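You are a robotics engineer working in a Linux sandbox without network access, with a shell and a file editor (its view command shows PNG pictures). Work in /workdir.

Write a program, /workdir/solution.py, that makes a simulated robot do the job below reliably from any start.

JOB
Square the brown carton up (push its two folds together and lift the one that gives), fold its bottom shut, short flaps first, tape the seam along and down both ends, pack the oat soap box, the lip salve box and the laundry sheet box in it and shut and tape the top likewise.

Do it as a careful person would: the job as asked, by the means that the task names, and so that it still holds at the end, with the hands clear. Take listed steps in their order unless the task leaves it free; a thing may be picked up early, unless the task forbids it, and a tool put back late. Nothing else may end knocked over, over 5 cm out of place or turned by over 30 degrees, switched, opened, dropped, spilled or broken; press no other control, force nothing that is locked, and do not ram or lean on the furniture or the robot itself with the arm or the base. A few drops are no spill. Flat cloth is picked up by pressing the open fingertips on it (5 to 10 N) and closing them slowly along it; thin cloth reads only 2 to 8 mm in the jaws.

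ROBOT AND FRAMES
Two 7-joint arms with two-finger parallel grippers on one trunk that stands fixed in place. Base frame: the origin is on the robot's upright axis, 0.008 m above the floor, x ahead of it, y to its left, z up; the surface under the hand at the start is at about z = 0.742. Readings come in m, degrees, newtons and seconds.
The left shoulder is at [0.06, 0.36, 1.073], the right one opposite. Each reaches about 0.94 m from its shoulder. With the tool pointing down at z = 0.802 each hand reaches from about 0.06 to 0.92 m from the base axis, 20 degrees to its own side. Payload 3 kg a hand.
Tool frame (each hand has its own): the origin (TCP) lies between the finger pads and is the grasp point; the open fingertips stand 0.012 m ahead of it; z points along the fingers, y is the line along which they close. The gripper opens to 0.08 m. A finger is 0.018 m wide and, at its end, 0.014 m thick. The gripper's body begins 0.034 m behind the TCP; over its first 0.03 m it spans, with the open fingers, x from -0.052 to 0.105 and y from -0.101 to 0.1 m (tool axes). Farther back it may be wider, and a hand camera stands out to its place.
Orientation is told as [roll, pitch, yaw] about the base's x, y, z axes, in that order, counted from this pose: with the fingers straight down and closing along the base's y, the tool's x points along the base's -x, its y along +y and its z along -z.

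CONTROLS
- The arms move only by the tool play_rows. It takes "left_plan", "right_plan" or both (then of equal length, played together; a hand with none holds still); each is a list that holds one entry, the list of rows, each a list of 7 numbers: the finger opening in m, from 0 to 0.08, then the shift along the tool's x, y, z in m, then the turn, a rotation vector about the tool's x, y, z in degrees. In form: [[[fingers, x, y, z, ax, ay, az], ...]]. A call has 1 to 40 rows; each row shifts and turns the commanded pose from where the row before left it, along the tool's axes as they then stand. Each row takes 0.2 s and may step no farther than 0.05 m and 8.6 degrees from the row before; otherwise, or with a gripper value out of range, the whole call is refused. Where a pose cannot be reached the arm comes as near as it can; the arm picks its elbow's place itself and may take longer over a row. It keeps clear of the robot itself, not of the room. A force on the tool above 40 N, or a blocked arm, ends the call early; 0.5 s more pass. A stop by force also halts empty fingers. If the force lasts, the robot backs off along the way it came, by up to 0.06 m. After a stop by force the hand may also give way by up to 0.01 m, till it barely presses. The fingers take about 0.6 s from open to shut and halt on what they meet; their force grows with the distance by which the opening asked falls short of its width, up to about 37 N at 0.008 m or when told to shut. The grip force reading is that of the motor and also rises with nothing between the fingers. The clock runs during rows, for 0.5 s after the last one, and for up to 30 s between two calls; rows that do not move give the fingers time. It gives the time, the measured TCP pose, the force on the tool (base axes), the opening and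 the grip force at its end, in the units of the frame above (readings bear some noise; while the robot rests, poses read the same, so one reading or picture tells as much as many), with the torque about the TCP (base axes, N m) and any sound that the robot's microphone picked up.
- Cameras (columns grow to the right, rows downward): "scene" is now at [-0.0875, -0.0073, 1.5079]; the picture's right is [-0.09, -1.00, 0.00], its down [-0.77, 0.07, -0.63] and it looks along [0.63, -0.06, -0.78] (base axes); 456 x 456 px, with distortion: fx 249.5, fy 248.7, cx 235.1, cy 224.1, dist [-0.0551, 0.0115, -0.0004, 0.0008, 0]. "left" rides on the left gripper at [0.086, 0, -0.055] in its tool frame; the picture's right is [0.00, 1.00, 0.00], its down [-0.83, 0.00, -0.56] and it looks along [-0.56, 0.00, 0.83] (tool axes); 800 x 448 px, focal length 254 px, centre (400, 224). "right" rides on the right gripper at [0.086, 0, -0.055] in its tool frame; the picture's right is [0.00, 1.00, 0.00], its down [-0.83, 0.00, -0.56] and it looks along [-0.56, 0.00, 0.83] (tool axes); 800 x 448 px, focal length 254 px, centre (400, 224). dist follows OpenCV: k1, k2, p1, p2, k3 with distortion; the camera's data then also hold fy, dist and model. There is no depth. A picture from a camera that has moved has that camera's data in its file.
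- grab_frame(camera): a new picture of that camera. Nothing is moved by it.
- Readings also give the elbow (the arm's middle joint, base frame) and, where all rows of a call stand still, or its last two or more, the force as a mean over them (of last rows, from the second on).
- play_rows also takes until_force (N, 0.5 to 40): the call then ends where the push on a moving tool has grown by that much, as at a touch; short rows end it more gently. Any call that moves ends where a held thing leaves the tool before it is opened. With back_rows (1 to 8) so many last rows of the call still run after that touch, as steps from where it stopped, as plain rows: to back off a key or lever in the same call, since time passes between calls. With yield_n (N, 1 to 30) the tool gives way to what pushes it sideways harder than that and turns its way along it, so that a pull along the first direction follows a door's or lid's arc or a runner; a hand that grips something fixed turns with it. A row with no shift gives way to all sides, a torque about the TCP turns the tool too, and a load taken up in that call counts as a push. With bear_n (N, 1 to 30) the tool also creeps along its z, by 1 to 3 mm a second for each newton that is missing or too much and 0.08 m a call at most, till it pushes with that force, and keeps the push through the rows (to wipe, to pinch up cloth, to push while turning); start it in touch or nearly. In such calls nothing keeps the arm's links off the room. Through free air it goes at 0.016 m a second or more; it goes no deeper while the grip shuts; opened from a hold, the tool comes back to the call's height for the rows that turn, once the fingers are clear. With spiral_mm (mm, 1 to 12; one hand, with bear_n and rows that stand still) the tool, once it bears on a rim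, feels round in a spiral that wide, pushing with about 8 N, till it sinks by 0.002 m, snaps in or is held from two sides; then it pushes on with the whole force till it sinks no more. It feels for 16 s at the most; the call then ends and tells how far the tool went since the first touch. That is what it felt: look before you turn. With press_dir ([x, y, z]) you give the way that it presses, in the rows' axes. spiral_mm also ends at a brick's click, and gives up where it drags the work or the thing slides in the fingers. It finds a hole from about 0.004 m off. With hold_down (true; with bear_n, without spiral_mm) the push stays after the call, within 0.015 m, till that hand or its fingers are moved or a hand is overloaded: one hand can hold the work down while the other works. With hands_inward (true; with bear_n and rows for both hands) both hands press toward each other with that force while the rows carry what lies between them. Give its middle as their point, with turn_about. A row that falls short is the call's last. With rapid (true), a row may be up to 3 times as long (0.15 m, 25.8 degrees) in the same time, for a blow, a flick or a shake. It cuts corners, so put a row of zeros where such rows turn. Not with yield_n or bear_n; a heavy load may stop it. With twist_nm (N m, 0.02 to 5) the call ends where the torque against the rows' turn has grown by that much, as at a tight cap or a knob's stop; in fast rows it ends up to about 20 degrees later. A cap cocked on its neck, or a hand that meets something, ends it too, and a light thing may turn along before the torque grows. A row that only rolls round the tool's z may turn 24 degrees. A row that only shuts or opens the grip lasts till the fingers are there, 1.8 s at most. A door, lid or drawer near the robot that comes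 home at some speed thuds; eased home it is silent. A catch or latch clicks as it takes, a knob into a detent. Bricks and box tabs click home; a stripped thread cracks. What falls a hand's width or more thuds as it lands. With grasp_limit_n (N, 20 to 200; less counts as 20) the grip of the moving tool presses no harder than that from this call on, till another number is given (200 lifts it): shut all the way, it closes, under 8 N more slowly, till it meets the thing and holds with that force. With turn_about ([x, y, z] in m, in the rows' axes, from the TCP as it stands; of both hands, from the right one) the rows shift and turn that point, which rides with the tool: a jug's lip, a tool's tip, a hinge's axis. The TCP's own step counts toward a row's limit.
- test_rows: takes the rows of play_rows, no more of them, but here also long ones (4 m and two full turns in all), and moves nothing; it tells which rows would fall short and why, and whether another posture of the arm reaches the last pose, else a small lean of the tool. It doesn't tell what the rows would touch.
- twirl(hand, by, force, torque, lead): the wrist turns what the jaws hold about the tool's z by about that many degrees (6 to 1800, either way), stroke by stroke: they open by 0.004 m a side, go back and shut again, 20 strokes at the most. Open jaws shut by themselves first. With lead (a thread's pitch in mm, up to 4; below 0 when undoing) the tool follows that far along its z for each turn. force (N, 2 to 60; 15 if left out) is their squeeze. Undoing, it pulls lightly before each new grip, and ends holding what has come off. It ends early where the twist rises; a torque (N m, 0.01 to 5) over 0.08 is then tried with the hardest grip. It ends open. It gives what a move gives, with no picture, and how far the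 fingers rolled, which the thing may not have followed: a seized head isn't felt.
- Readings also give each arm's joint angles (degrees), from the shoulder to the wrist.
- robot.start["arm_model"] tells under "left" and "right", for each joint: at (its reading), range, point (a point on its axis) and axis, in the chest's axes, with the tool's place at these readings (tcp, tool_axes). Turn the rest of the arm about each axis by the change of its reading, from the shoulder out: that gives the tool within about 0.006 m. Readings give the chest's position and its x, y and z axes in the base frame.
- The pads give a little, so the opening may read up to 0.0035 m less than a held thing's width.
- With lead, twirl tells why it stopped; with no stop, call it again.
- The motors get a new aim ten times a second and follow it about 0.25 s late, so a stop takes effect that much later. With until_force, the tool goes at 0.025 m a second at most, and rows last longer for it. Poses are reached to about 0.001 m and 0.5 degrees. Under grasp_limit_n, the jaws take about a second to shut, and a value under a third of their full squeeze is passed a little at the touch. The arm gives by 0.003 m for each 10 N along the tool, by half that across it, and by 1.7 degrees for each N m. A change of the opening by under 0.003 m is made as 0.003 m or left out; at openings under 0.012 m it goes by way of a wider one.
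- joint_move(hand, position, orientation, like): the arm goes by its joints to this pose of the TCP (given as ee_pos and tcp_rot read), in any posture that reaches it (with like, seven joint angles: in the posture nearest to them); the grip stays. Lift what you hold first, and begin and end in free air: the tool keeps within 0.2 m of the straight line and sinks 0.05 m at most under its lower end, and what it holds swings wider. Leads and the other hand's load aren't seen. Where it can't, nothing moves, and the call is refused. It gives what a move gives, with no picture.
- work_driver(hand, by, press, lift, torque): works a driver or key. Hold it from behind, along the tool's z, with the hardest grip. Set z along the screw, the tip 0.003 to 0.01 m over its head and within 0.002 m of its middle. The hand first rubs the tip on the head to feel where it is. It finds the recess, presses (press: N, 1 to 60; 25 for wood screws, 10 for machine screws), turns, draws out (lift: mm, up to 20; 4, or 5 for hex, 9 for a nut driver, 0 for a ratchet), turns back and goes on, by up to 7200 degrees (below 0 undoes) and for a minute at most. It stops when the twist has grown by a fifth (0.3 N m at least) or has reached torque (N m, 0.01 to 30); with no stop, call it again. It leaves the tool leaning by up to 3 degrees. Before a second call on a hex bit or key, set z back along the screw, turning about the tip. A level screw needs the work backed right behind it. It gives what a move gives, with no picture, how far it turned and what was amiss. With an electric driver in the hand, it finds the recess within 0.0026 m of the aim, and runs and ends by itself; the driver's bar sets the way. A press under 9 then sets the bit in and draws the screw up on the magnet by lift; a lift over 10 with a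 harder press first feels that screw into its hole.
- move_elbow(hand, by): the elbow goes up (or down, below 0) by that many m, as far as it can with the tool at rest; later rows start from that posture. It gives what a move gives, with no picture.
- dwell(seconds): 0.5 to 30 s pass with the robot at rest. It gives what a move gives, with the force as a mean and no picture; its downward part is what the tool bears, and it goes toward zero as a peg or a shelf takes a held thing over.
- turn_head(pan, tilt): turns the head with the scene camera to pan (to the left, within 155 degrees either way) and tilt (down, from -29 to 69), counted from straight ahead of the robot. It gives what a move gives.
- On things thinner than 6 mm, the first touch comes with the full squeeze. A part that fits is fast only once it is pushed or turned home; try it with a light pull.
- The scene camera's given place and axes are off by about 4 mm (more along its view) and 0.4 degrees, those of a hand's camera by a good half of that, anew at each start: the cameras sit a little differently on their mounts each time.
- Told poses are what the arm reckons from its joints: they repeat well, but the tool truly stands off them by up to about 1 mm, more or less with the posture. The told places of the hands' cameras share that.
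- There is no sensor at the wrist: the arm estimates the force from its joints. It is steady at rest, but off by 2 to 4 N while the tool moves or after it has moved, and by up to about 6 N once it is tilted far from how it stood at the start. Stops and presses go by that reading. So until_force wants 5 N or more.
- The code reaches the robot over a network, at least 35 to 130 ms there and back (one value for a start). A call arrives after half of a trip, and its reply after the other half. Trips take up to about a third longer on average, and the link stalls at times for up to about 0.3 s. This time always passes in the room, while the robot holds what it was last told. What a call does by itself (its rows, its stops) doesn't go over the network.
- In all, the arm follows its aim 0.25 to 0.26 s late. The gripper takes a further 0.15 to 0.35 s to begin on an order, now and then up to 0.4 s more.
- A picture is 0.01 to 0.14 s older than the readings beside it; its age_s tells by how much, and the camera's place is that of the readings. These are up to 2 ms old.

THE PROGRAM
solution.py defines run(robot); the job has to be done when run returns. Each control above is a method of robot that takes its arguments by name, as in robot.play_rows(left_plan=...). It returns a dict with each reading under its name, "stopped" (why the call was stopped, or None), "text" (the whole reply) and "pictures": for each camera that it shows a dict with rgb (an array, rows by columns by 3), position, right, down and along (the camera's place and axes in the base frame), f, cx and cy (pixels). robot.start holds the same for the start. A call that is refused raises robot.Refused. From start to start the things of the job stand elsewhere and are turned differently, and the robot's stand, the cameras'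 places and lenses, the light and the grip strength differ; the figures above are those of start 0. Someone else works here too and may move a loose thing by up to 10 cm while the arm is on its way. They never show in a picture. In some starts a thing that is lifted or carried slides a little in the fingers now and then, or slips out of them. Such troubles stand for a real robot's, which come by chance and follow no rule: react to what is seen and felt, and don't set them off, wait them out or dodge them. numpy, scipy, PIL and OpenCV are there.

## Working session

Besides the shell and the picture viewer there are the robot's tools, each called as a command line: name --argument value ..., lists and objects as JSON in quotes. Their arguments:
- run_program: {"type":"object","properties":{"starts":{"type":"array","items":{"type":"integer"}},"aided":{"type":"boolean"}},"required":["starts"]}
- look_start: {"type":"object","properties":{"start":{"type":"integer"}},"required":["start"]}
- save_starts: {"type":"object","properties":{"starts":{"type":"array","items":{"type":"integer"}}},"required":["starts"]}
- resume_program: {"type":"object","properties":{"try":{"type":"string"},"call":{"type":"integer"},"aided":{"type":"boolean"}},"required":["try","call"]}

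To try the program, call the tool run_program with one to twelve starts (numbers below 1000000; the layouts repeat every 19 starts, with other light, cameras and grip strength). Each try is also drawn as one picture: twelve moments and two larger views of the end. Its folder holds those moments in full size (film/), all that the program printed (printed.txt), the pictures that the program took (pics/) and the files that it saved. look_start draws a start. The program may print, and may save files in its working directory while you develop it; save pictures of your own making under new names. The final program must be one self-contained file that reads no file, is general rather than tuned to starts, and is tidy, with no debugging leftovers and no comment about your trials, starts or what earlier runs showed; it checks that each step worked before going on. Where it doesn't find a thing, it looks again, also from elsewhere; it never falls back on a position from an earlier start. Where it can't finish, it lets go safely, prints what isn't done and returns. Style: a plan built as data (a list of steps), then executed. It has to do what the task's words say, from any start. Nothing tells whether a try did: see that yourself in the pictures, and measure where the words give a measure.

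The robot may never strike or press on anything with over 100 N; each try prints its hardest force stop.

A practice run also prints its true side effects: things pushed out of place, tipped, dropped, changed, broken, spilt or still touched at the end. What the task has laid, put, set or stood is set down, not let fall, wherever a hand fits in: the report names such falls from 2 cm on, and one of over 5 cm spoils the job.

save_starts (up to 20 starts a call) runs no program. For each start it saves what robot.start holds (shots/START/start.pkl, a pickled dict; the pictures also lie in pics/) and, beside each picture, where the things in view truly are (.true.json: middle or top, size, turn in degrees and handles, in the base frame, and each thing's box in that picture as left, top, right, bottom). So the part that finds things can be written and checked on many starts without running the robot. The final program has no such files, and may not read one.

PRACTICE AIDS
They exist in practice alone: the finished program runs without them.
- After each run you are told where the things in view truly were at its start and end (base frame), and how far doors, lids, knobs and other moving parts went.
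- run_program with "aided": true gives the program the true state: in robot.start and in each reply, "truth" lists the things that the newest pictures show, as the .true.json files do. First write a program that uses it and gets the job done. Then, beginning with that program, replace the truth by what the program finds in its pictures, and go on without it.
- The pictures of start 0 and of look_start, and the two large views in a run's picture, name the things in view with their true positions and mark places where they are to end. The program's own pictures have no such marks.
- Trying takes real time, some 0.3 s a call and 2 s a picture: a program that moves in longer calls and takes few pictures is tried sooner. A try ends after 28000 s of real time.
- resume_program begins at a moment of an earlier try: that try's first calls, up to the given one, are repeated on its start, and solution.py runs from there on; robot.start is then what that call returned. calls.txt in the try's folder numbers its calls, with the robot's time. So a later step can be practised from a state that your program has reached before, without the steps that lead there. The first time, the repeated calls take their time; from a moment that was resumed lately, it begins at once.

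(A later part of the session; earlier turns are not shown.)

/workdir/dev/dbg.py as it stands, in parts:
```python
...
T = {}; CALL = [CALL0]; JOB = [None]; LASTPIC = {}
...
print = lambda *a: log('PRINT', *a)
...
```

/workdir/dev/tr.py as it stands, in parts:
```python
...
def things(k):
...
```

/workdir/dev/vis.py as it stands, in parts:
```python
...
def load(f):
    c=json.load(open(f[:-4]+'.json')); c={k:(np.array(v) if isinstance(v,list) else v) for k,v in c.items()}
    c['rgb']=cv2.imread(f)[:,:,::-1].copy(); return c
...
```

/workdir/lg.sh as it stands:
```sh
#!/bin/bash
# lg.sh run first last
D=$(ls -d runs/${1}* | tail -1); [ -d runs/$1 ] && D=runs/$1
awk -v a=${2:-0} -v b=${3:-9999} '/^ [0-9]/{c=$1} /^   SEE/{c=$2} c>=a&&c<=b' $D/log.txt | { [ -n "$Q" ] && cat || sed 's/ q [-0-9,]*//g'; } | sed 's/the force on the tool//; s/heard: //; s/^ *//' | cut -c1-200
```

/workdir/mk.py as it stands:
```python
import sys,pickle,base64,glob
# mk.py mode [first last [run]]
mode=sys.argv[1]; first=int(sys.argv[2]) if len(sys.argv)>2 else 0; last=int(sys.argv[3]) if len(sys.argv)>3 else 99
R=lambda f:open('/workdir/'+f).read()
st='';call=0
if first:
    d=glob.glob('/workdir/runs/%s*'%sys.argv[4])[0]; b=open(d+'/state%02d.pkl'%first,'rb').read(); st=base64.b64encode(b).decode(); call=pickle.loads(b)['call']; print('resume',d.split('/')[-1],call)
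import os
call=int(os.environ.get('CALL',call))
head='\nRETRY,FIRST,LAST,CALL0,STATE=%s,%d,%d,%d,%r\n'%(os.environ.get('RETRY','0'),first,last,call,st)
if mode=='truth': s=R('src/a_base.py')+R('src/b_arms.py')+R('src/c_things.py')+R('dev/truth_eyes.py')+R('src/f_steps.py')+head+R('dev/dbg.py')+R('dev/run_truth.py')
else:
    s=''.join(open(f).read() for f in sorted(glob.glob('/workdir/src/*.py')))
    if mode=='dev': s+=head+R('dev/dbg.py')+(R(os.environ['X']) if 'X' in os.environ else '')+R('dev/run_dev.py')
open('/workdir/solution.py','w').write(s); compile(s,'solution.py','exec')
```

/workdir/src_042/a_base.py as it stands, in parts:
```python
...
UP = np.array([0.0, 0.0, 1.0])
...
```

View /workdir/m.png

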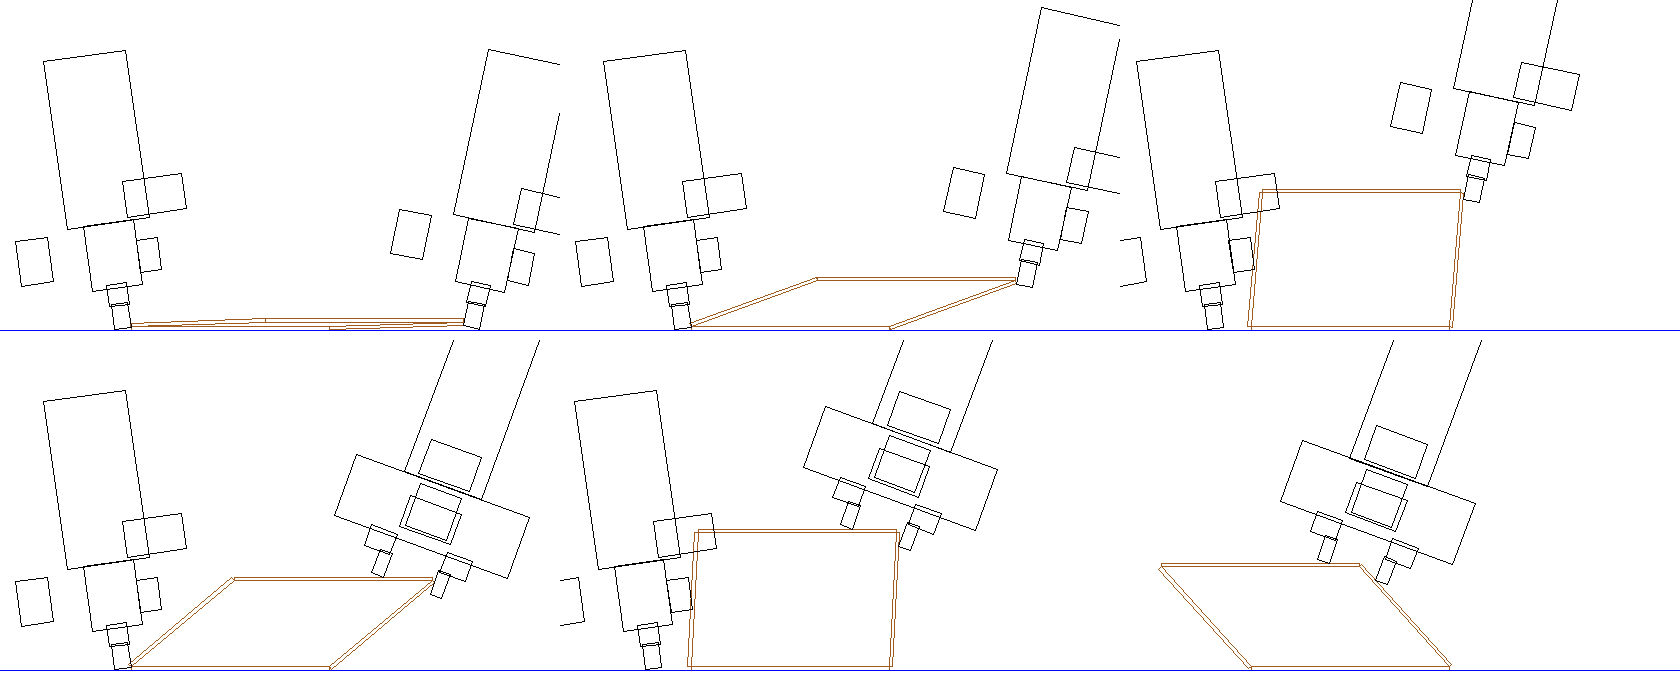

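```bash
cd /workdir && grep -n -A22 "^def fold_poses" src_042/c_things.py; grep -n -A32 "def square_up" src_042/f_steps.py; RETRY=1 python3 mk.py dev 0 7
```

```text
158:def fold_poses(carton, corner, press):
159-    """Both hands' fingertips at the two folds of the lying carton, each `press` past its fold."""
160-    u = carton.right
161-    give_way = max(0.0, 0.036 - 0.068 * cos(corner) / sin(corner))  # the rising wall nears the left palm
162-    left = carton.point(-HALF_LENGTH + press - give_way, up=CARD + 0.0008)
163-    right = carton.point(HALF_LENGTH, up=CARD) + (2 * HALF_WIDTH - press) * (u * cos(corner) + UP * sin(corner))
164-    left_axes, right_axes = leaning(UP, -u, 8), leaning(UP, -u, -12)
165-    return {"left": Pose(left - left_axes @ [-0.009, 0, 0.012], left_axes, 0.06),
166-            "right": Pose(right - right_axes @ [0.009, 0, 0.012], right_axes, 0.05)}
167-
168-
169-def stand_up_path(carton, spot):
170-    """Left hand pinching the lying carton's upper bottom flap, then tipping it up onto `spot`."""
171-    u, v = carton.right, carton.ahead
172-    half_wall = HALF_WIDTH * (u * cos(carton.corner) + UP * sin(carton.corner))
173-    middle = carton.point(up=CARD) + half_wall
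174-    grip = half_wall + CARD / 2 * UP - (LONG_HINGE + 0.058) * v - 0.04 * u
175-    slant = np.interp(carton.heading, [-20, 15], [0, 18])
176-    axes = tool_axes(v * cos(slant) + u * sin(slant), -u)
177-    path = [Pose(middle + grip, axes, 0.0)]
178-    for tip in sweep(0, 90, 10):
179-        spin = turn(UP, (spot.heading - carton.heading) * (tip / 90) ** 2) @ turn(-u, tip)
180-        place = middle + (spot.foot - middle) * [1, 1, 0] * sin(tip)
164:    def square_up(self):
165-        if self.carton.corner < 8:
166-            self.make_room()
167-        arms, carton = self.arms, self.look_at_carton()
168-        first = min(carton.corner, 80)
169-        beside = fold_poses(carton, first, -0.01)
170-        self.approach_carton({hand: beside[hand].moved(0.05 * UP) for hand in HANDS})
171-        self.forms = [replace(carton, corner=corner) for corner in (30, 60, 88)]
172-        arms.move(beside, step=0.006)
173-        arms.move(together([fold_poses(carton, corner, np.interp(corner, [6, 20, 35, 70, 85], [0.011, 0.005, 0.003, 0.003, 0.0045]))
174-                            for corner in sweep(first, 85, 2)]), step=0.004, jolts=3)
175-        left = arms.aim["left"]
176-        arms.move({"left": [left.moved(-0.01 * carton.right), left.moved(0.06 * UP - 0.02 * carton.right),
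177-                            left.moved(0.22 * UP - 0.15 * carton.right)]}, step=0.02)
178-        arms.move({"right": [fold_poses(carton, corner, np.interp(corner, [105, 130], [0.0045, 0.002]))["right"]
179-                             for corner in sweep(87, 131, 2)]})
180-        arms.wait(10)  # held past square, the creases give and it springs back no farther than square
181-        arms.move({"right": [fold_poses(carton, corner, np.interp(corner, [80, 100], [-0.004, 0]))["right"]
182-                             for corner in sweep(130, 72, 3)]})
183-        arms.shift({"right": 0.02 * carton.right + 0.02 * UP})
184-        if abs(self.look_at_carton().corner - 90) > 15:
185-            raise Trouble("the carton does not stay square")
186-
187-    def stand_up(self):
188-        arms, carton = self.arms, self.carton
189-        if carton.stance == "inverted":
190-            return
191-        spot = plan_spot(self.room(), carton)
192-        grip, *path = stand_up_path(carton, spot)
193-        self.approach_carton({"left": grip.backed(0.05).opened(0.05)})
194-        arms.move({"left": grip.opened(0.05)}, step=0.015)
195-        arms.grip("left", 0.0)
196-        if not arms.holds("left", CARD):
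```

run_program --starts '[3,5,11,13]' --aided true

```text
start 3: the program ran to its end; ended at 276 s after 119 calls; force stops 2, the hardest at 44 N; side effects: none; picture: runs/043_start3/film.png
truly, at the start (base frame, m): brown carton middle [0.717, -0.083, 0.745], turned -78.0 degrees; oat soap box middle [0.715, 0.175, 0.763], turned 25.0 degrees; brown carton inside top [0.674, -0.093, 0.822], turned -78.0 degrees; lip salve box middle [0.685, 0.254, 0.758], turned 16.0 degrees; laundry sheet box middle [0.657, 0.329, 0.762], turned 23.0 degrees; brown carton front bottom flap middle [0.63, -0.102, 0.745], turned to 0.0 degrees (shut 90.0, open 0.0); brown carton back bottom flap middle [0.661, -0.248, 0.754], turned to 0.0 degrees (shut 90.0, open 0.0); brown carton left bottom flap middle [0.627, -0.067, 0.751], turned to 0.0 degrees (shut 90.0, open 0.0); brown carton back wall middle [0.748, -0.23, 0.754], turned to 178.0 degrees (shut 90.0, open 0.0); brown carton left wall middle [0.71, -0.049, 0.751], turned to 2.0 degrees (shut 90.0, open 0.0); toiletries tray middle [0.687, 0.25, 0.748], turned 21.0 degrees; brown carton front top flap middle [0.804, -0.065, 0.745], turned to 0.0 degrees (shut 90.0, open 0.0); brown carton left top flap middle [0.793, -0.031, 0.751], turned to 0.0 degrees (shut 90.0, open 0.0); brown carton back top flap middle [0.835, -0.212, 0.754], turned to 0.0 degrees (shut 90.0, open 0.0)
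truly, at the end (base frame, m): brown carton middle [0.61, -0.096, 0.87], turned -31.0 degrees; oat soap box middle [0.71, 0.205, 0.763], turned 15.0 degrees; lip salve box middle [0.688, 0.257, 0.758], turned 15.0 degrees; laundry sheet box middle [0.66, 0.332, 0.762], turned 22.0 degrees; brown carton front bottom flap middle [0.625, -0.071, 0.945], turned to 50.7 degrees (shut 90.0, open 0.0); brown carton back bottom flap middle [0.677, 0.008, 0.945], turned to 49.5 degrees (shut 90.0, open 0.0); brown carton left bottom flap middle [0.587, 0.005, 0.917], turned to 88.6 degrees (shut 90.0, open 0.0); brown carton right bottom flap middle [0.715, -0.068, 0.917], turned to 88.5 degrees (shut 90.0, open 0.0); brown carton left wall middle [0.555, 0.026, 0.87], turned to 88.0 degrees (shut 90.0, open 0.0); brown carton right wall middle [0.747, -0.088, 0.87], turned to 88.0 degrees (shut 90.0, open 0.0); brown carton back wall middle [0.692, 0.033, 0.87], turned to 92.0 degrees (shut 90.0, open 0.0); brown carton left top flap middle [0.555, 0.026, 0.785], turned to -0.0 degrees (shut 90.0, open 0.0); brown carton right top flap middle [0.747, -0.088, 0.785], turned to -0.0 degrees (shut 90.0, open 0.0); brown carton front top flap middle [0.61, -0.096, 0.781], turned to 1.2 degrees (shut 90.0, open 0.0); brown carton back top flap middle [0.692, 0.033, 0.781], turned to 0.1 degrees (shut 90.0, open 0.0)
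truly, parts that move: brown carton front bottom flap turns from 90 (shut) to 0 (open) degrees: 0 at the start, -0.9 to 88.7 on the way, 50.7 at the end; brown carton back bottom flap turns from 90 (shut) to 0 (open) degrees: 0 at the start, -1.5 to 86.8 on the way, 49.5 at the end; brown carton left bottom flap turns from 90 (shut) to 0 (open) degrees: 0 at the start, 0 to 142.5 on the way, 88.6 at the end; brown carton back wall turns from 90 (shut) to 0 (open) degrees: 178 at the start, 47.4 to 178 on the way, 92 at the end; brown carton left wall turns from 90 (shut) to 0 (open) degrees: 2 at the start, 2 to 132.6 on the way, 88 at the end; brown carton front top flap turns from 90 (shut) to 0 (open) degrees: 0 at the start, -0.1 to 1.2 on the way, 1.2 at the end; brown carton left top flap turns from 90 (shut) to 0 (open) degrees: 0 at the start, 0 to 0 on the way, -0 at the end; brown carton back top flap turns from 90 (shut) to 0 (open) degrees: 0 at the start, 0 to 0.6 on the way, 0.1 at the end

start 5: the program ran to its end; ended at 326 s after 155 calls; force stops 4, the hardest at 43 N; side effects: none; picture: runs/043_start5/film.png
truly, at the start (base frame, m): brown carton middle [0.559, -0.047, 0.759], turned -98.0 degrees; oat soap box middle [0.609, 0.208, 0.778], turned 47.0 degrees; brown carton inside top [0.515, -0.041, 0.836], turned -98.0 degrees; lip salve box middle [0.551, 0.269, 0.773], turned 38.0 degrees; laundry sheet box middle [0.496, 0.328, 0.777], turned 45.0 degrees; brown carton back top flap middle [0.625, -0.208, 0.769], turned to 0.0 degrees (shut 90.0, open 0.0); brown carton back wall middle [0.537, -0.195, 0.769], turned to 178.0 degrees (shut 90.0, open 0.0); toiletries tray middle [0.554, 0.266, 0.763],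 turned 43.0 degrees; brown carton front top flap middle [0.647, -0.06, 0.759], turned to 0.0 degrees (shut 90.0, open 0.0); brown carton back bottom flap middle [0.45, -0.183, 0.769], turned to 0.0 degrees (shut 90.0, open 0.0); brown carton left top flap middle [0.648, -0.024, 0.766], turned to 0.0 degrees (shut 90.0, open 0.0); brown carton left wall middle [0.564, -0.012, 0.766], turned to 2.0 degrees (shut 90.0, open 0.0); brown carton front bottom flap middle [0.471, -0.034, 0.759], turned to 0.0 degrees (shut 90.0, open 0.0); brown carton left bottom flap middle [0.48, 0.0, 0.766], turned to 0.0 degrees (shut 90.0, open 0.0); red tape gun middle [0.587, -0.444, 0.787], turned -13.0 degrees; carton leaflet middle [0.923, -0.048, 0.89], turned -95.0 degrees
truly, at the end (base frame, m): brown carton middle [0.525, -0.058, 0.759], turned -89.0 degrees; oat soap box middle [0.609, 0.208, 0.778], turned 47.0 degrees; brown carton inside top [0.48, -0.059, 0.836], turned -89.0 degrees; lip salve box middle [0.551, 0.269, 0.773], turned 38.0 degrees; laundry sheet box middle [0.496, 0.328, 0.777], turned 45.0 degrees; toiletries tray middle [0.554, 0.266, 0.763], turned 43.0 degrees; red tape gun middle [0.587, -0.444, 0.787], turned -13.0 degrees; brown carton right bottom flap middle [0.443, -0.245, 0.762], turned to -0.0 degrees (shut 90.0, open 0.0); brown carton right wall middle [0.528, -0.244, 0.762], turned to 2.0 degrees (shut 90.0, open 0.0)
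truly, parts that move: brown carton back top flap turns from 90 (shut) to 0 (open) degrees: 0 at the start, 0 to 0.4 on the way, 0.4 at the end; brown carton back wall turns from 90 (shut) to 0 (open) degrees: 178 at the start, 178 to 178 on the way, 178 at the end; brown carton front top flap turns from 90 (shut) to 0 (open) degrees: 0 at the start, 0 to 0 on the way, -0 at the end; brown carton back bottom flap turns from 90 (shut) to 0 (open) degrees: 0 at the start, 0 to 0.5 on the way, 0.4 at the end; brown carton left top flap turns from 90 (shut) to 0 (open) degrees: 0 at the start, 0 to 0.4 on the way, 0.4 at the end; brown carton left wall turns from 90 (shut) to 0 (open) degrees: 2 at the start, 2 to 2 on the way, 2 at the end; brown carton front bottom flap turns from 90 (shut) to 0 (open) degrees: 0 at the start, 0 to 0 on the way, -0 at the end; brown carton left bottom flap turns from 90 (shut) to 0 (open) degrees: 0 at the start, 0 to 0.4 on the way, 0.4 at the end

start 11: the program ran to its end; ended at 293 s after 140 calls; force stops 1, the hardest at 40 N; side effects: none; picture: runs/043_start11/film.png
truly, at the start (base frame, m): brown carton middle [0.704, -0.12, 0.758], turned -83.0 degrees; oat soap box middle [0.656, 0.107, 0.776], turned -55.0 degrees; brown carton inside top [0.66, -0.126, 0.834], turned -83.0 degrees; lip salve box middle [0.729, 0.15, 0.771], turned -64.0 degrees; laundry sheet box middle [0.798, 0.191, 0.775], turned -57.0 degrees; brown carton back bottom flap middle [0.635, -0.28, 0.767], turned to 0.0 degrees (shut 90.0, open 0.0); brown carton back wall middle [0.723, -0.269, 0.767], turned to 178.0 degrees (shut 90.0, open 0.0); brown carton front bottom flap middle [0.616, -0.131, 0.758], turned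 to 0.0 degrees (shut 90.0, open 0.0); brown carton left bottom flap middle [0.616, -0.096, 0.764], turned to 0.0 degrees (shut 90.0, open 0.0); brown carton left wall middle [0.7, -0.085, 0.764], turned to 2.0 degrees (shut 90.0, open 0.0); brown carton back top flap middle [0.811, -0.258, 0.767], turned to 0.0 degrees (shut 90.0, open 0.0); toiletries tray middle [0.725, 0.148, 0.761], turned -59.0 degrees; brown carton front top flap middle [0.793, -0.109, 0.758], turned to 0.0 degrees (shut 90.0, open 0.0); brown carton left top flap middle [0.784, -0.075, 0.764], turned to 0.0 degrees (shut 90.0, open 0.0); red tape gun middle [0.768, -0.561, 0.785], turned -5.0 degrees
truly, at the end (base frame, m): brown carton middle [0.652, -0.16, 0.882], turned -14.0 degrees; oat soap box middle [0.654, 0.126, 0.776], turned -59.0 degrees; brown carton inside top [0.671, -0.085, 0.927], turned -14.0 degrees; lip salve box middle [0.729, 0.164, 0.771], turned -68.0 degrees; laundry sheet box middle [0.8, 0.199, 0.775], turned -61.0 degrees; brown carton front bottom flap middle [0.659, -0.131, 0.957], turned to 50.4 degrees (shut 90.0, open 0.0); brown carton back bottom flap middle [0.685, -0.04, 0.957], turned to 51.4 degrees (shut 90.0, open 0.0); brown carton left bottom flap middle [0.601, -0.069, 0.929], turned to 90.5 degrees (shut 90.0, open 0.0); brown carton right bottom flap middle [0.744, -0.102, 0.93], turned to 88.0 degrees (shut 90.0, open 0.0); brown carton back wall middle [0.692, -0.011, 0.882], turned to 91.3 degrees (shut 90.0, open 0.0); brown carton left wall middle [0.564, -0.059, 0.882], turned to 88.7 degrees (shut 90.0, open 0.0); brown carton right wall middle [0.781, -0.112, 0.882], turned to 88.7 degrees (shut 90.0, open 0.0); brown carton front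 top flap middle [0.653, -0.16, 0.793], turned to 0.3 degrees (shut 90.0, open 0.0); brown carton left top flap middle [0.564, -0.059, 0.797], turned to -0.0 degrees (shut 90.0, open 0.0); brown carton back top flap middle [0.692, -0.012, 0.793], turned to 0.8 degrees (shut 90.0, open 0.0); brown carton right top flap middle [0.781, -0.112, 0.797], turned to 0.0 degrees (shut 90.0, open 0.0)
truly, parts that move: brown carton back bottom flap turns from 90 (shut) to 0 (open) degrees: 0 at the start, -1.5 to 89.8 on the way, 51.4 at the end; brown carton back wall turns from 90 (shut) to 0 (open) degrees: 178 at the start, 48 to 178 on the way, 91.3 at the end; brown carton front bottom flap turns from 90 (shut) to 0 (open) degrees: 0 at the start, -1.5 to 88.1 on the way, 50.4 at the end; brown carton left bottom flap turns from 90 (shut) to 0 (open) degrees: 0 at the start, 0 to 149.1 on the way, 90.5 at the end; brown carton left wall turns from 90 (shut) to 0 (open) degrees: 2 at the start, 2 to 132 on the way, 88.7 at the end; brown carton back top flap turns from 90 (shut) to 0 (open) degrees: 0 at the start, 0 to 0.8 on the way, 0.8 at the end; brown carton front top flap turns from 90 (shut) to 0 (open) degrees: 0 at the start, 0 to 0.3 on the way, 0.3 at the end; brown carton left top flap turns from 90 (shut) to 0 (open) degrees: 0 at the start, 0 to 0 on the way, -0 at the end

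start 13: the program ran to its end; ended at 334 s after 156 calls; force stops 4, the hardest at 45 N; side effects: none; picture: runs/043_start13/film.png
truly, at the start (base frame, m): brown carton middle [0.707, -0.277, 0.753], turned -109.0 degrees; oat soap box middle [0.794, -0.029, 0.771], turned 61.0 degrees; brown carton inside top [0.665, -0.262, 0.83], turned -109.0 degrees; lip salve box middle [0.723, 0.016, 0.766], turned 52.0 degrees; laundry sheet box middle [0.656, 0.059, 0.77], turned 59.0 degrees; brown carton back bottom flap middle [0.575, -0.39, 0.762], turned to 0.0 degrees (shut 90.0, open 0.0); brown carton back wall middle [0.659, -0.419, 0.762], turned to 178.0 degrees (shut 90.0, open 0.0); toiletries tray middle [0.727, 0.014, 0.756], turned 57.0 degrees; brown carton front bottom flap middle [0.623, -0.248, 0.753], turned to 0.0 degrees (shut 90.0, open 0.0); brown carton left bottom flap middle [0.638, -0.216, 0.759], turned to 0.0 degrees (shut 90.0, open 0.0); brown carton back top flap middle [0.744, -0.447, 0.762], turned to 0.0 degrees (shut 90.0, open 0.0); brown carton left wall middle [0.719, -0.243, 0.759], turned to 2.0 degrees (shut 90.0, open 0.0); brown carton front top flap middle [0.792, -0.305, 0.753], turned to 0.0 degrees (shut 90.0, open 0.0); brown carton left top flap middle [0.799, -0.27, 0.759], turned to 0.0 degrees (shut 90.0, open 0.0); red tape gun middle [0.639, -0.671, 0.78], turned -14.0 degrees
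truly, at the end (base frame, m): oat soap box middle [0.794, -0.029, 0.771], turned 61.0 degrees; brown carton inside top [0.588, -0.258, 0.83], turned -102.0 degrees; lip salve box middle [0.723, 0.016, 0.766], turned 52.0 degrees; laundry sheet box middle [0.656, 0.059, 0.77], turned 59.0 degrees; brown carton back bottom flap middle [0.514, -0.396, 0.762], turned to 0.4 degrees (shut 90.0, open 0.0); brown carton back wall middle [0.601, -0.414, 0.762], turned to 178.0 degrees (shut 90.0, open 0.0); brown carton back top flap middle [0.688, -0.432, 0.762], turned to 0.4 degrees (shut 90.0, open 0.0); red tape gun middle [0.639, -0.671, 0.78], turned -14.0 degrees
truly, parts that move: brown carton back bottom flap turns from 90 (shut) to 0 (open) degrees: 0 at the start, 0 to 0.7 on the way, 0.4 at the end; brown carton back wall turns from 90 (shut) to 0 (open) degrees: 178 at the start, 178 to 178 on the way, 178 at the end; brown carton front bottom flap turns from 90 (shut) to 0 (open) degrees: 0 at the start, 0 to 0.1 on the way, -0 at the end; brown carton left bottom flap turns from 90 (shut) to 0 (open) degrees: 0 at the start, 0 to 0.4 on the way, 0.4 at the end; brown carton back top flap turns from 90 (shut) to 0 (open) degrees: 0 at the start, 0 to 0.7 on the way, 0.4 at the end; brown carton left wall turns from 90 (shut) to 0 (open) degrees: 2 at the start, 2 to 2 on the way, 2 at the end; brown carton front top flap turns from 90 (shut) to 0 (open) degrees: 0 at the start, 0 to 0.1 on the way, 0 at the end; brown carton left top flap turns from 90 (shut) to 0 (open) degrees: 0 at the start, 0 to 0.4 on the way, 0.4 at the end
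```

```bash
cd /workdir && python3 sm.py 043; ./lg.sh 043_start5 10 50; ./lg.sh 043_start3 15 60
```

```text
== 043_start11 s2#13 box NONE | s3#32 F2 stopped in row 12 (left hand):  40 N (the readings are from after the stop) | TROUBLE 3 #32 open_up stopped in row 12 (left hand): the force on the tool passed its limit at 40 N (the readings are from after t | s3#69 carton NONE | s4#76 F29  | s4#77 F30  | s5 chose m8#5 9s | s5#101 carton NONE | s6 chose m4#6 2s | s7 chose m3#3 2s
== 043_start13 s2#11 box -11,-14,0/89.6 | s3#30 F3 stopped in row 12 (right hand):  43 N (the readings are from after the stop | TROUBLE 3 #41 open_up the fold has slipped off the fingers | s3#62 F3 stopped in row 13 (right hand):  44 N (the readings are from after the stop | TROUBLE 3 #73 open_up the fold has slipped off the fingers | s3#106 F1 stopped in row 13 (right hand):  45 N (the readings are from after the stop | TROUBLE 3 #117 open_up the fold has slipped off the fingers | s3#138 F2 stopped in row 13 (right hand):  45 N (the readings are from after the stop | TROUBLE 3 #149 open_up the fold has slipped off the fingers | PRINT Not done: push | END t334
== 043_start3 s2#12 box NONE | s3#27 F4 stopped in row 28 (left hand):  40 N (the readings are from after the stop) | s3#37 carton NONE | s4#46 F2 stopped in row 21 (right hand):  44 N (the readings are from after the stop | TROUBLE 4 #46 square_up stopped in row 21 (right hand): the force on the tool passed its limit at 44 N (the readings are from afte | s4#60 carton NONE | s4#60 carton NONE | s4#77 carton NONE | s5#92 carton NONE
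== 043_start5 s2#12 gun NONE | s2#15 box NONE | s3#28 F35  | s3#29 F2 stopped in row 4 (right hand):  40 N (the readings are from after the stop) | TROUBLE 3 #40 open_up the fold has slipped off the fingers | s3#60 F32  | s3#61 F2 stopped in row 7 (right hand):  42 N (the readings are from after the stop) | TROUBLE 3 #72 open_up the fold has slipped off the fingers | s3#104 F33  | s3#105 F1 stopped in row 5 (right hand):  43 N (the readings are from after the stop) | TROUBLE 3 #116 open_up the fold has slipped off the fingers | s3#136 F32  | s3#137 F1 stopped in row 6 (right hand):  43 N (the readings are from after the stop) | TROUBLE 3 #148 open_up the fold has slipped off the fingers | END t326
SEE 10 carton r0 true (559,-47,758) -8.1 lyi c2.0 f0,0,0,0 err 1,-1,-3/-0.3 c0 f0,0,0,0 q0.95,0.78
11 t14 | r 549,-121,798 F 1,-0,1 w80.0
12 t17 | r 549,-122,783 F -2,-0,1 w80.0 stopped in row 14 (right hand):  changed by as much as was asked; the commanded pose now lies on the row's line, as far along as 
STEP 2 find the table's edge, the tape gun and the boxes call 12 t17
SEE 12 gun r0.5 true (548,-453,758) -13.0 err NONE 
13 t19 | r 549,-122,1028 F -0,-0,0 w80.0
14 t24
SEE 15 gun r0.5 true (548,-453,758) -13.0 err -0,-1,0/0.2 q0.82,0.98
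SEE 15 box r0.35 true (609,208,762) 47.0 err NONE 
16 t28
SEE 17 box r0.35 true (609,208,762) 47.0 err 1,1,0/-0.2 q0.46,0.95
SEE 17 box r0.35 true (551,269,762) 38.0 err 2,-0,0/0.1 q0.63,0.92
SEE 17 box r0.35 true (496,328,762) 45.0 err 1,-0,0/-0.2 q0.57,0.95
table 0.7582 edge (363,-127,758) 2.0 true 0.7580
STEP 3 push the carton's folds together and lift one call 17 t28
CHOSE [] m14#7 0s
18 t30
19 t32
SEE 21 carton r0.25 (560,-47,758) -8.5 lyi c2.0 f0,0,0,0 q0.95,0.94
22 t35
23 t40
24 t42 | l 580,81,842 F -1,1,0 w60.2 | r 519,-325,843 F 1,-1,0 w49.9
SEE 26 carton r0 true (559,-47,758) -8.1 lyi c2.0 f0,0,0,0 err 0,-2,0/-0.3 c0 f0,0,0,0 q0.94,0.78
27 t46 | l 580,82,771 F -2,-2,2 w60.2 | r 518,-325,774 F -1,0,1 w49.9
28 t54 | l 581,79,771 F 0,25,5 w59.8 | r 525,-296,858 F -7,-35,8 w49.9
29 t56 | l 581,80,771 F -2,1,1 w60.2 | r 526,-293,861 F -1,-1,0 w49.9 stopped in row 4 (right hand):  passed its limit at 40 N (the readings are from after the stop); the commanded pose is now the me
30 t64 | l 580,86,772 F -1,-2,0 w60.2 | r 537,-210,905 F 0,-1,0 w49.9
31 t67 | l 582,100,771 F -2,-0,1 w60.2 | r 540,-183,910 F -0,-0,1 w49.9
32 t73
33 t77 | r 522,-307,848 F -0,-0,1 w49.9
34 t79 | l 584,104,772 F -2,-1,-0 w60.2 | r 521,-314,848 F 1,0,1 w49.9
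35 t82 | l 583,105,1028 F -2,-1,1 w60.2 | r 521,-313,1028 F 0,1,-1 w49.9
36 t87
37 t89
38 t90 | l 485,14,1149 F -2,0,-1 w80.0 | r 576,-235,1149 F -0,-1,-0 w80.0
SEE 40 carton r0.25 (560,-51,758) -8.4 lyi c2.0 f0,0,0,0 q0.94,0.95
SEE 40 carton r0.25 (560,-52,758) -8.5 lyi c1.7 f0,0,0,0 q0.94,0.96
SEE 40 carton r0.25 (560,-52,758) -8.5 lyi c1.7 f0,0,0,0 q0.94,0.96
TROUBLE 3 #40 open_up the fold has slipped off the fingers
PRINT Could not push the carton's folds together and lift one: the fold has slipped off the fingers
44 t92 | l 485,14,1149 F -2,0,-1 w80.0 | r 576,-235,1149 F -0,-1,-0 w80.0
45 t93 | l 481,20,1178 F -0,0,-2 w80.0 | r 577,-242,1178 F 1,0,-1 w80.0
46 t96
47 t98
48 t101
49 t103
15 t22 | l 650,364,1099 F -2,1,1 w80.1 | r 733,-157,1014 F 0,0,2 w80.1
16 t25
17 t28
SEE 19 carton r0.25 true (718,-83,743) 11.8 lyi c2.0 f0,0,0,0 err 0,1,1/0.3 c0 f0,0,0,0 q0.88,0.95
20 t30
21 t35
22 t36 | l 691,46,827 F -1,-2,2 w60.1 | r 777,-356,829 F -1,-4,3 w49.9
SEE 24 carton r0 true (718,-83,743) 11.8 lyi c2.0 f0,0,0,0 err 0,-1,1/0.5 c0 f0,0,0,0 q0.89,0.76
25 t40 | l 691,45,756 F -2,-0,1 w60.1 | r 777,-357,760 F 0,-1,3 w49.9
26 t48 | l 694,35,756 F -3,8,2 w60.1 | r 770,-321,843 F 1,-9,6 w49.9
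27 t54 | l 694,37,756 F -4,2,4 w60.1 | r 761,-275,886 F -1,-3,3 w49.9 stopped in row 28 (left hand):  passed its limit at 40 N (the readings are from after the stop); the commanded pose is now the me
28 t60 | l 689,63,760 F -0,5,5 w60.1 | r 749,-218,906 F 0,-6,18 w49.9
29 t66 | r 749,-218,906 F -0,-6,18 w49.9
30 t71 | r 773,-337,833 F -3,0,2 w49.9
31 t72 | l 687,66,757 F -2,-0,1 w60.1 | r 774,-342,833 F -1,-1,2 w49.9
32 t74 | l 687,67,1014 F -1,-1,-1 w60.1 | r 770,-343,1012 F -1,-2,2 w49.9
33 t79
34 t81
35 t82 | l 662,-19,1135 F -1,-2,1 w80.1 | r 753,-269,1135 F -2,-1,1 w80.1
SEE 37 carton r0.25 NONE 
SEE 37 carton r0.25 (711,-57,744) 12.1 lyi c33.8 f0,0,0,0 q0.87,0.90
SEE 37 carton r0.25 (711,-57,744) 12.1 lyi c33.8 f0,0,0,0 q0.87,0.90
STEP 4 square the carton up call 37 t82
38 t85
39 t87
40 t89 | l 684,70,806 F -2,-1,2 w60.1 | r 758,-271,906 F -1,-1,3 w55.0
SEE 42 carton r0 true (712,-58,743) 11.8 lyi c34.4 f0,0,0,0 err -1,-3,1/0.0 c1 f0,0,0,0 q0.78,0.82
43 t92 | l 684,71,757 F -1,-0,1 w60.1 | r 757,-271,856 F -1,-2,1 w55.0
44 t98 | l 679,93,758 F -3,1,1 w60.1 | r 733,-154,902 F -1,-5,8 w56.3
45 t102 | l 648,240,977 F -2,-1,3 w60.1
46 t107 | r 717,-70,898 F -0,-1,2 w66.2 stopped in row 21 (right hand):  passed its limit at 44 N (the readings are from after the stop); the commanded pose is now the m
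TROUBLE 4 #46 square_up stopped in row 21 (right hand):  passed its limit at 44 N (the readings are from after the stop); the commanded pose is now the m
PRINT Could not square the carton up: stopped in row 21 (right hand):  passed its limit at 44 N (the readings are from after the stop); the commanded pose is now the measured one
50 t108 | l 647,241,977 F -3,-1,2 w75.0 | r 717,-71,898 F 1,-2,2 w80.1
51 t109 | l 646,244,1006 F -1,-1,0 w75.0 | r 718,-82,925 F 0,0,3 w80.1
52 t110 | r 718,-81,1013 F 1,-1,3 w80.1
53 t113
54 t114 | l 646,244,1014 F -0,-1,1 w75.0
55 t116
56 t118 | l 440,270,1104 F -1,-1,1 w80.1
57 t120
58 t123
SEE 60 carton r0.25 true (703,-9,743) 13.9 lyi c41.5 f0,0,0,0 err -0,1,1/0.2 c-1 f0,0,0,0 q0.81,0.90
SEE 60 carton r0.25 true (703,-9,743) 13.9 lyi c41.5 f0,0,0,0 err NONE 
SEE 60 carton r0.25 true (703,-9,743) 13.9 lyi c41.5 f0,0,0,0 err NONE 
STEP 4 square the carton up call 60 t123
```

```bash
cd /workdir && cat > dev/e31.py <<'E'
for f in ('off2','tr'): exec(open('dev/%s.py'%f).read())
s=pickle.load(open('runs/043_start5/state03.pkl','rb')); T=s['T']
o=things(5); c=o['carton']
loc=lambda p:np.round(1000*np.array([(np.array(p)-c.foot)@a for a in (c.right,c.ahead,UP)]),1)
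for n,t in T.items():
    if 'brown' in n and 'flap' not in n: print(n,{k:(loc(v) if k in('centre','pivot') else v) for k,v in t.items() if k not in('name','box','_call')})
E
python3 dev/e31.py; for s in 5 11 13 3; do echo == $s; grep -A40 "STEP 3" runs/042_start$s/log.txt | grep " | l .* | r " | sed 's/ q [-0-9,]*//g' | cut -c1-130 | grep "w[56][09].* w[45][09]" | head -6; done
```

```text
brown carton {'centre': array([0., 0., 1.]), 'size': [0.22, 0.101, 0.004], 'yaw': -98.0, 'tilt': 0, 'foot_top_z': [0.758, 0.761]}
brown carton inside {'top': [0.515, -0.04, 0.836], 'size': [0.208, 0.138], 'yaw': -98.0}
brown carton back wall {'centre': array([149.6,  -1.2,  11. ]), 'moves': 'turns', 'axis': [-0.99, 0.14, 0.0], 'pivot': array([259.6,  -0.9,   9. ]), 'now': 178.0, 'shut_open': [90.0, 0.0]}
brown carton left wall {'centre': array([-35.4,   0.1,   8. ]), 'moves': 'turns', 'axis': [-0.99, 0.14, 0.0], 'pivot': array([39.5, -0.5,  9. ]), 'now': 2.0, 'shut_open': [90.0, 0.0]}
brown carton right wall {'centre': array([185. ,  -1.3,   4. ]), 'moves': 'turns', 'axis': [-0.99, 0.14, 0.0], 'pivot': array([110.2,  -0.7,   3. ]), 'now': 2.0, 'shut_open': [90.0, 0.0]}
== 5
 17 t38 | l 580,81,825 F -2,0,0 w60.2 | r 518,-325,827 F 0,0,1 w49.9
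 20 t41 | l 579,82,774 F -2,0,2 w60.2 | r 519,-326,778 F 1,1,1 w49.9
 21 t49 | l 579,72,773 F 0,8,-2 w60.2 | r 525,-289,858 F -1,-10,3 w49.9
 22 t55 | l 579,73,773 F -1,3,2 w60.2 | r 532,-242,902 F -0,-2,2 w49.9 stopped in row 28 (left hand): the force on the tool passed
 23 t61 | l 584,100,778 F 1,8,6 w60.2 | r 542,-183,921 F -1,-10,10 w49.9
 24 t65 | l 604,244,995 F 1,0,1 w60.2 | r 542,-181,921 F 1,-4,11 w49.9
== 11
 19 t37 | l 667,-16,821 F 1,-1,-2 w60.1 | r 719,-424,823 F 0,-2,0 w50.2
 22 t40 | l 667,-16,772 F 1,-2,-0 w60.1 | r 718,-424,774 F -1,-3,2 w50.2
 23 t48 | l 669,-26,771 F -0,5,-1 w60.1 | r 714,-388,856 F 1,-8,1 w50.2
 24 t57 | l 668,-10,775 F -1,3,6 w60.1 | r 704,-308,913 F 1,-8,4 w50.2
 25 t59 | l 666,1,775 F -1,6,4 w60.1 | r 701,-283,918 F 1,-8,8 w50.2
 26 t63 | l 646,148,992 F 2,-1,-1 w60.1 | r 701,-280,919 F 0,-5,9 w50.2
== 13
 19 t40 | l 681,-132,816 F 1,0,0 w60.0 | r 599,-535,820 F -3,-2,-0 w50.0
 22 t42 | l 681,-132,766 F -0,2,-0 w60.0 | r 600,-536,771 F -2,-3,-3 w50.0
 23 t51 | l 680,-143,765 F 3,7,-1 w60.0 | r 607,-499,852 F -4,-9,0 w50.0
 24 t60 | l 685,-127,770 F 1,4,6 w60.0 | r 623,-420,909 F -1,-8,3 w50.0
 25 t62 | l 687,-115,770 F 2,4,2 w60.0 | r 629,-395,914 F -2,-8,6 w50.0
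 26 t66 | l 714,31,987 F 2,-0,-1 w60.0 | r 629,-394,914 F -1,-4,7 w50.0
== 3
 14 t30 | l 691,47,809 F -1,-1,2 w60.1 | r 775,-356,813 F 0,-1,4 w49.9
 20 t44 | l 690,48,809 F -3,-0,2 w60.1 | r 776,-356,813 F -1,-0,4 w49.9
 21 t46 | l 691,48,759 F -1,-2,3 w60.1 | r 775,-357,763 F 0,-1,2 w49.9
 22 t55 | l 694,34,759 F -0,-2,1 w60.1 | r 767,-318,843 F -1,-2,1 w49.9
 23 t64 | l 690,52,760 F -0,0,1 w60.1 | r 750,-238,899 F 0,-1,3 w49.9
 24 t66 | l 688,63,760 F -1,1,2 w60.1 | r 744,-213,902 F -1,-2,0 w49.9
```

```bash
cd /workdir && ./lg.sh 043_start11 29 33;  ./lg.sh 043_start11 56 80 | grep -v "^[0-9]* t[0-9]*$"; python3 - <<'E'
import pickle,glob
for r in ('043_start11','043_start3'):
  for f in sorted(glob.glob('runs/%s/state*.pkl'%r)):
    s=pickle.load(open(f,'rb')); t=s['T']['oat soap box']; print(r,f[-6:-4],s['call'],t['_call'],t['centre'])
E
```

```text
29 t43 | l 668,-17,839 F 0,-1,-1 w60.1 | r 718,-426,841 F -0,-1,-1 w50.2
SEE 31 carton r0 true (685,-144,756) 7.1 lyi c2.0 f0,0,0,0 err 0,-2,-0/-0.1 c0 f0,0,0,0 q0.89,0.73
32 t46 | l 668,-18,770 F 0,-2,-1 w60.1 | r 718,-426,773 F 0,-1,0 w50.2 stopped in row 12 (left hand):  passed its limit at 40 N (the readings are from after the stop); the commanded pose is now the me
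TROUBLE 3 #32 open_up stopped in row 12 (left hand):  passed its limit at 40 N (the readings are from after the stop); the commanded pose is now the me
PRINT Could not push the carton's folds together and lift one: stopped in row 12 (left hand):  passed its limit at 40 N (the readings are from after the stop); the commanded pose is now the measured o
SEE 56 carton r0 true (685,-144,756) 7.1 lyi c2.0 f0,0,0,0 err 2,-2,-0/-0.6 c0 f0,0,0,0 q0.89,0.70
57 t80 | l 668,-17,770 F 2,-0,1 w59.7 | r 718,-426,772 F 0,-0,1 w50.2
58 t89 | l 671,-28,770 F 2,6,4 w60.1 | r 714,-390,855 F 0,-11,3 w50.2
59 t97 | l 668,-11,772 F -1,6,6 w60.1 | r 705,-310,913 F 0,-13,13 w50.2
60 t100 | l 666,0,770 F 1,4,3 w60.1 | r 703,-286,918 F 0,-9,15 w50.2
61 t105 | r 703,-286,918 F 0,-9,15 w50.2
62 t110 | r 715,-406,846 F 1,1,1 w50.2
63 t110 | l 664,0,770 F 1,-5,2 w60.1 | r 716,-412,846 F 1,1,-0 w50.2
64 t113 | l 664,4,1025 F 0,-2,-1 w60.1 | r 715,-412,1026 F 0,-2,-1 w50.2
67 t120 | l 623,-85,1147 F 1,-1,0 w79.9 | r 713,-334,1147 F 2,-2,-1 w79.9
SEE 69 carton r0.25 true (682,-124,756) 7.0 lyi c34.8 f0,0,0,0 err NONE 
SEE 69 carton r0.25 true (682,-124,756) 7.0 lyi c34.8 f0,0,0,0 err -1,-1,-0/-0.3 c1 f0,0,0,0 q0.79,0.88
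SEE 69 carton r0.25 true (682,-124,756) 7.0 lyi c34.8 f0,0,0,0 err -1,-1,-0/-0.3 c1 f0,0,0,0 q0.79,0.88
STEP 4 square the carton up call 69 t120
72 t127 | l 666,5,819 F 1,-1,-0 w60.1 | r 707,-340,923 F 0,-0,-0 w55.1
SEE 74 carton r0 true (682,-124,756) 7.0 lyi c34.8 f0,0,0,0 err 2,-1,-0/-1.1 c1 f0,0,0,0 q0.89,0.79
75 t129 | l 666,5,770 F -1,-2,2 w60.1 | r 707,-340,873 F -1,1,0 w55.1
76 t136 | l 664,27,773 F 2,2,5 w60.1 | r 695,-230,927 F -5,-12,29 w54.8
77 t140 | l 646,176,989 F 1,-1,-1 w60.1 | r 695,-228,927 F -3,-9,30 w54.1
78 t146 | r 682,-131,876 F -0,-1,3 w55.4
80 t160 | r 695,-244,916 F -0,-0,-2 w55.1
043_start11 00 0 0 [0.656, 0.107, 0.776]
043_start11 01 6 6 [0.656, 0.107, 0.776]
043_start11 02 13 11 [0.656, 0.107, 0.776]
043_start11 03 15 15 [0.656, 0.107, 0.776]
043_start11 04 69 69 [0.656, 0.107, 0.776]
043_start11 05 86 86 [0.654, 0.126, 0.776]
043_start11 06 101 101 [0.654, 0.126, 0.776]
043_start11 07 126 126 [0.654, 0.126, 0.776]
043_start11 08 140 140 [0.654, 0.126, 0.776]
043_start3 00 0 0 [0.715, 0.175, 0.763]
043_start3 01 5 5 [0.715, 0.175, 0.763]
043_start3 02 12 10 [0.715, 0.175, 0.763]
043_start3 03 14 14 [0.715, 0.175, 0.763]
043_start3 04 37 37 [0.715, 0.175, 0.763]
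043_start3 05 77 77 [0.71, 0.205, 0.763]
043_start3 06 92 92 [0.71, 0.205, 0.763]
043_start3 07 105 105 [0.71, 0.205, 0.763]
043_start3 08 119 119 [0.71, 0.205, 0.763]
```

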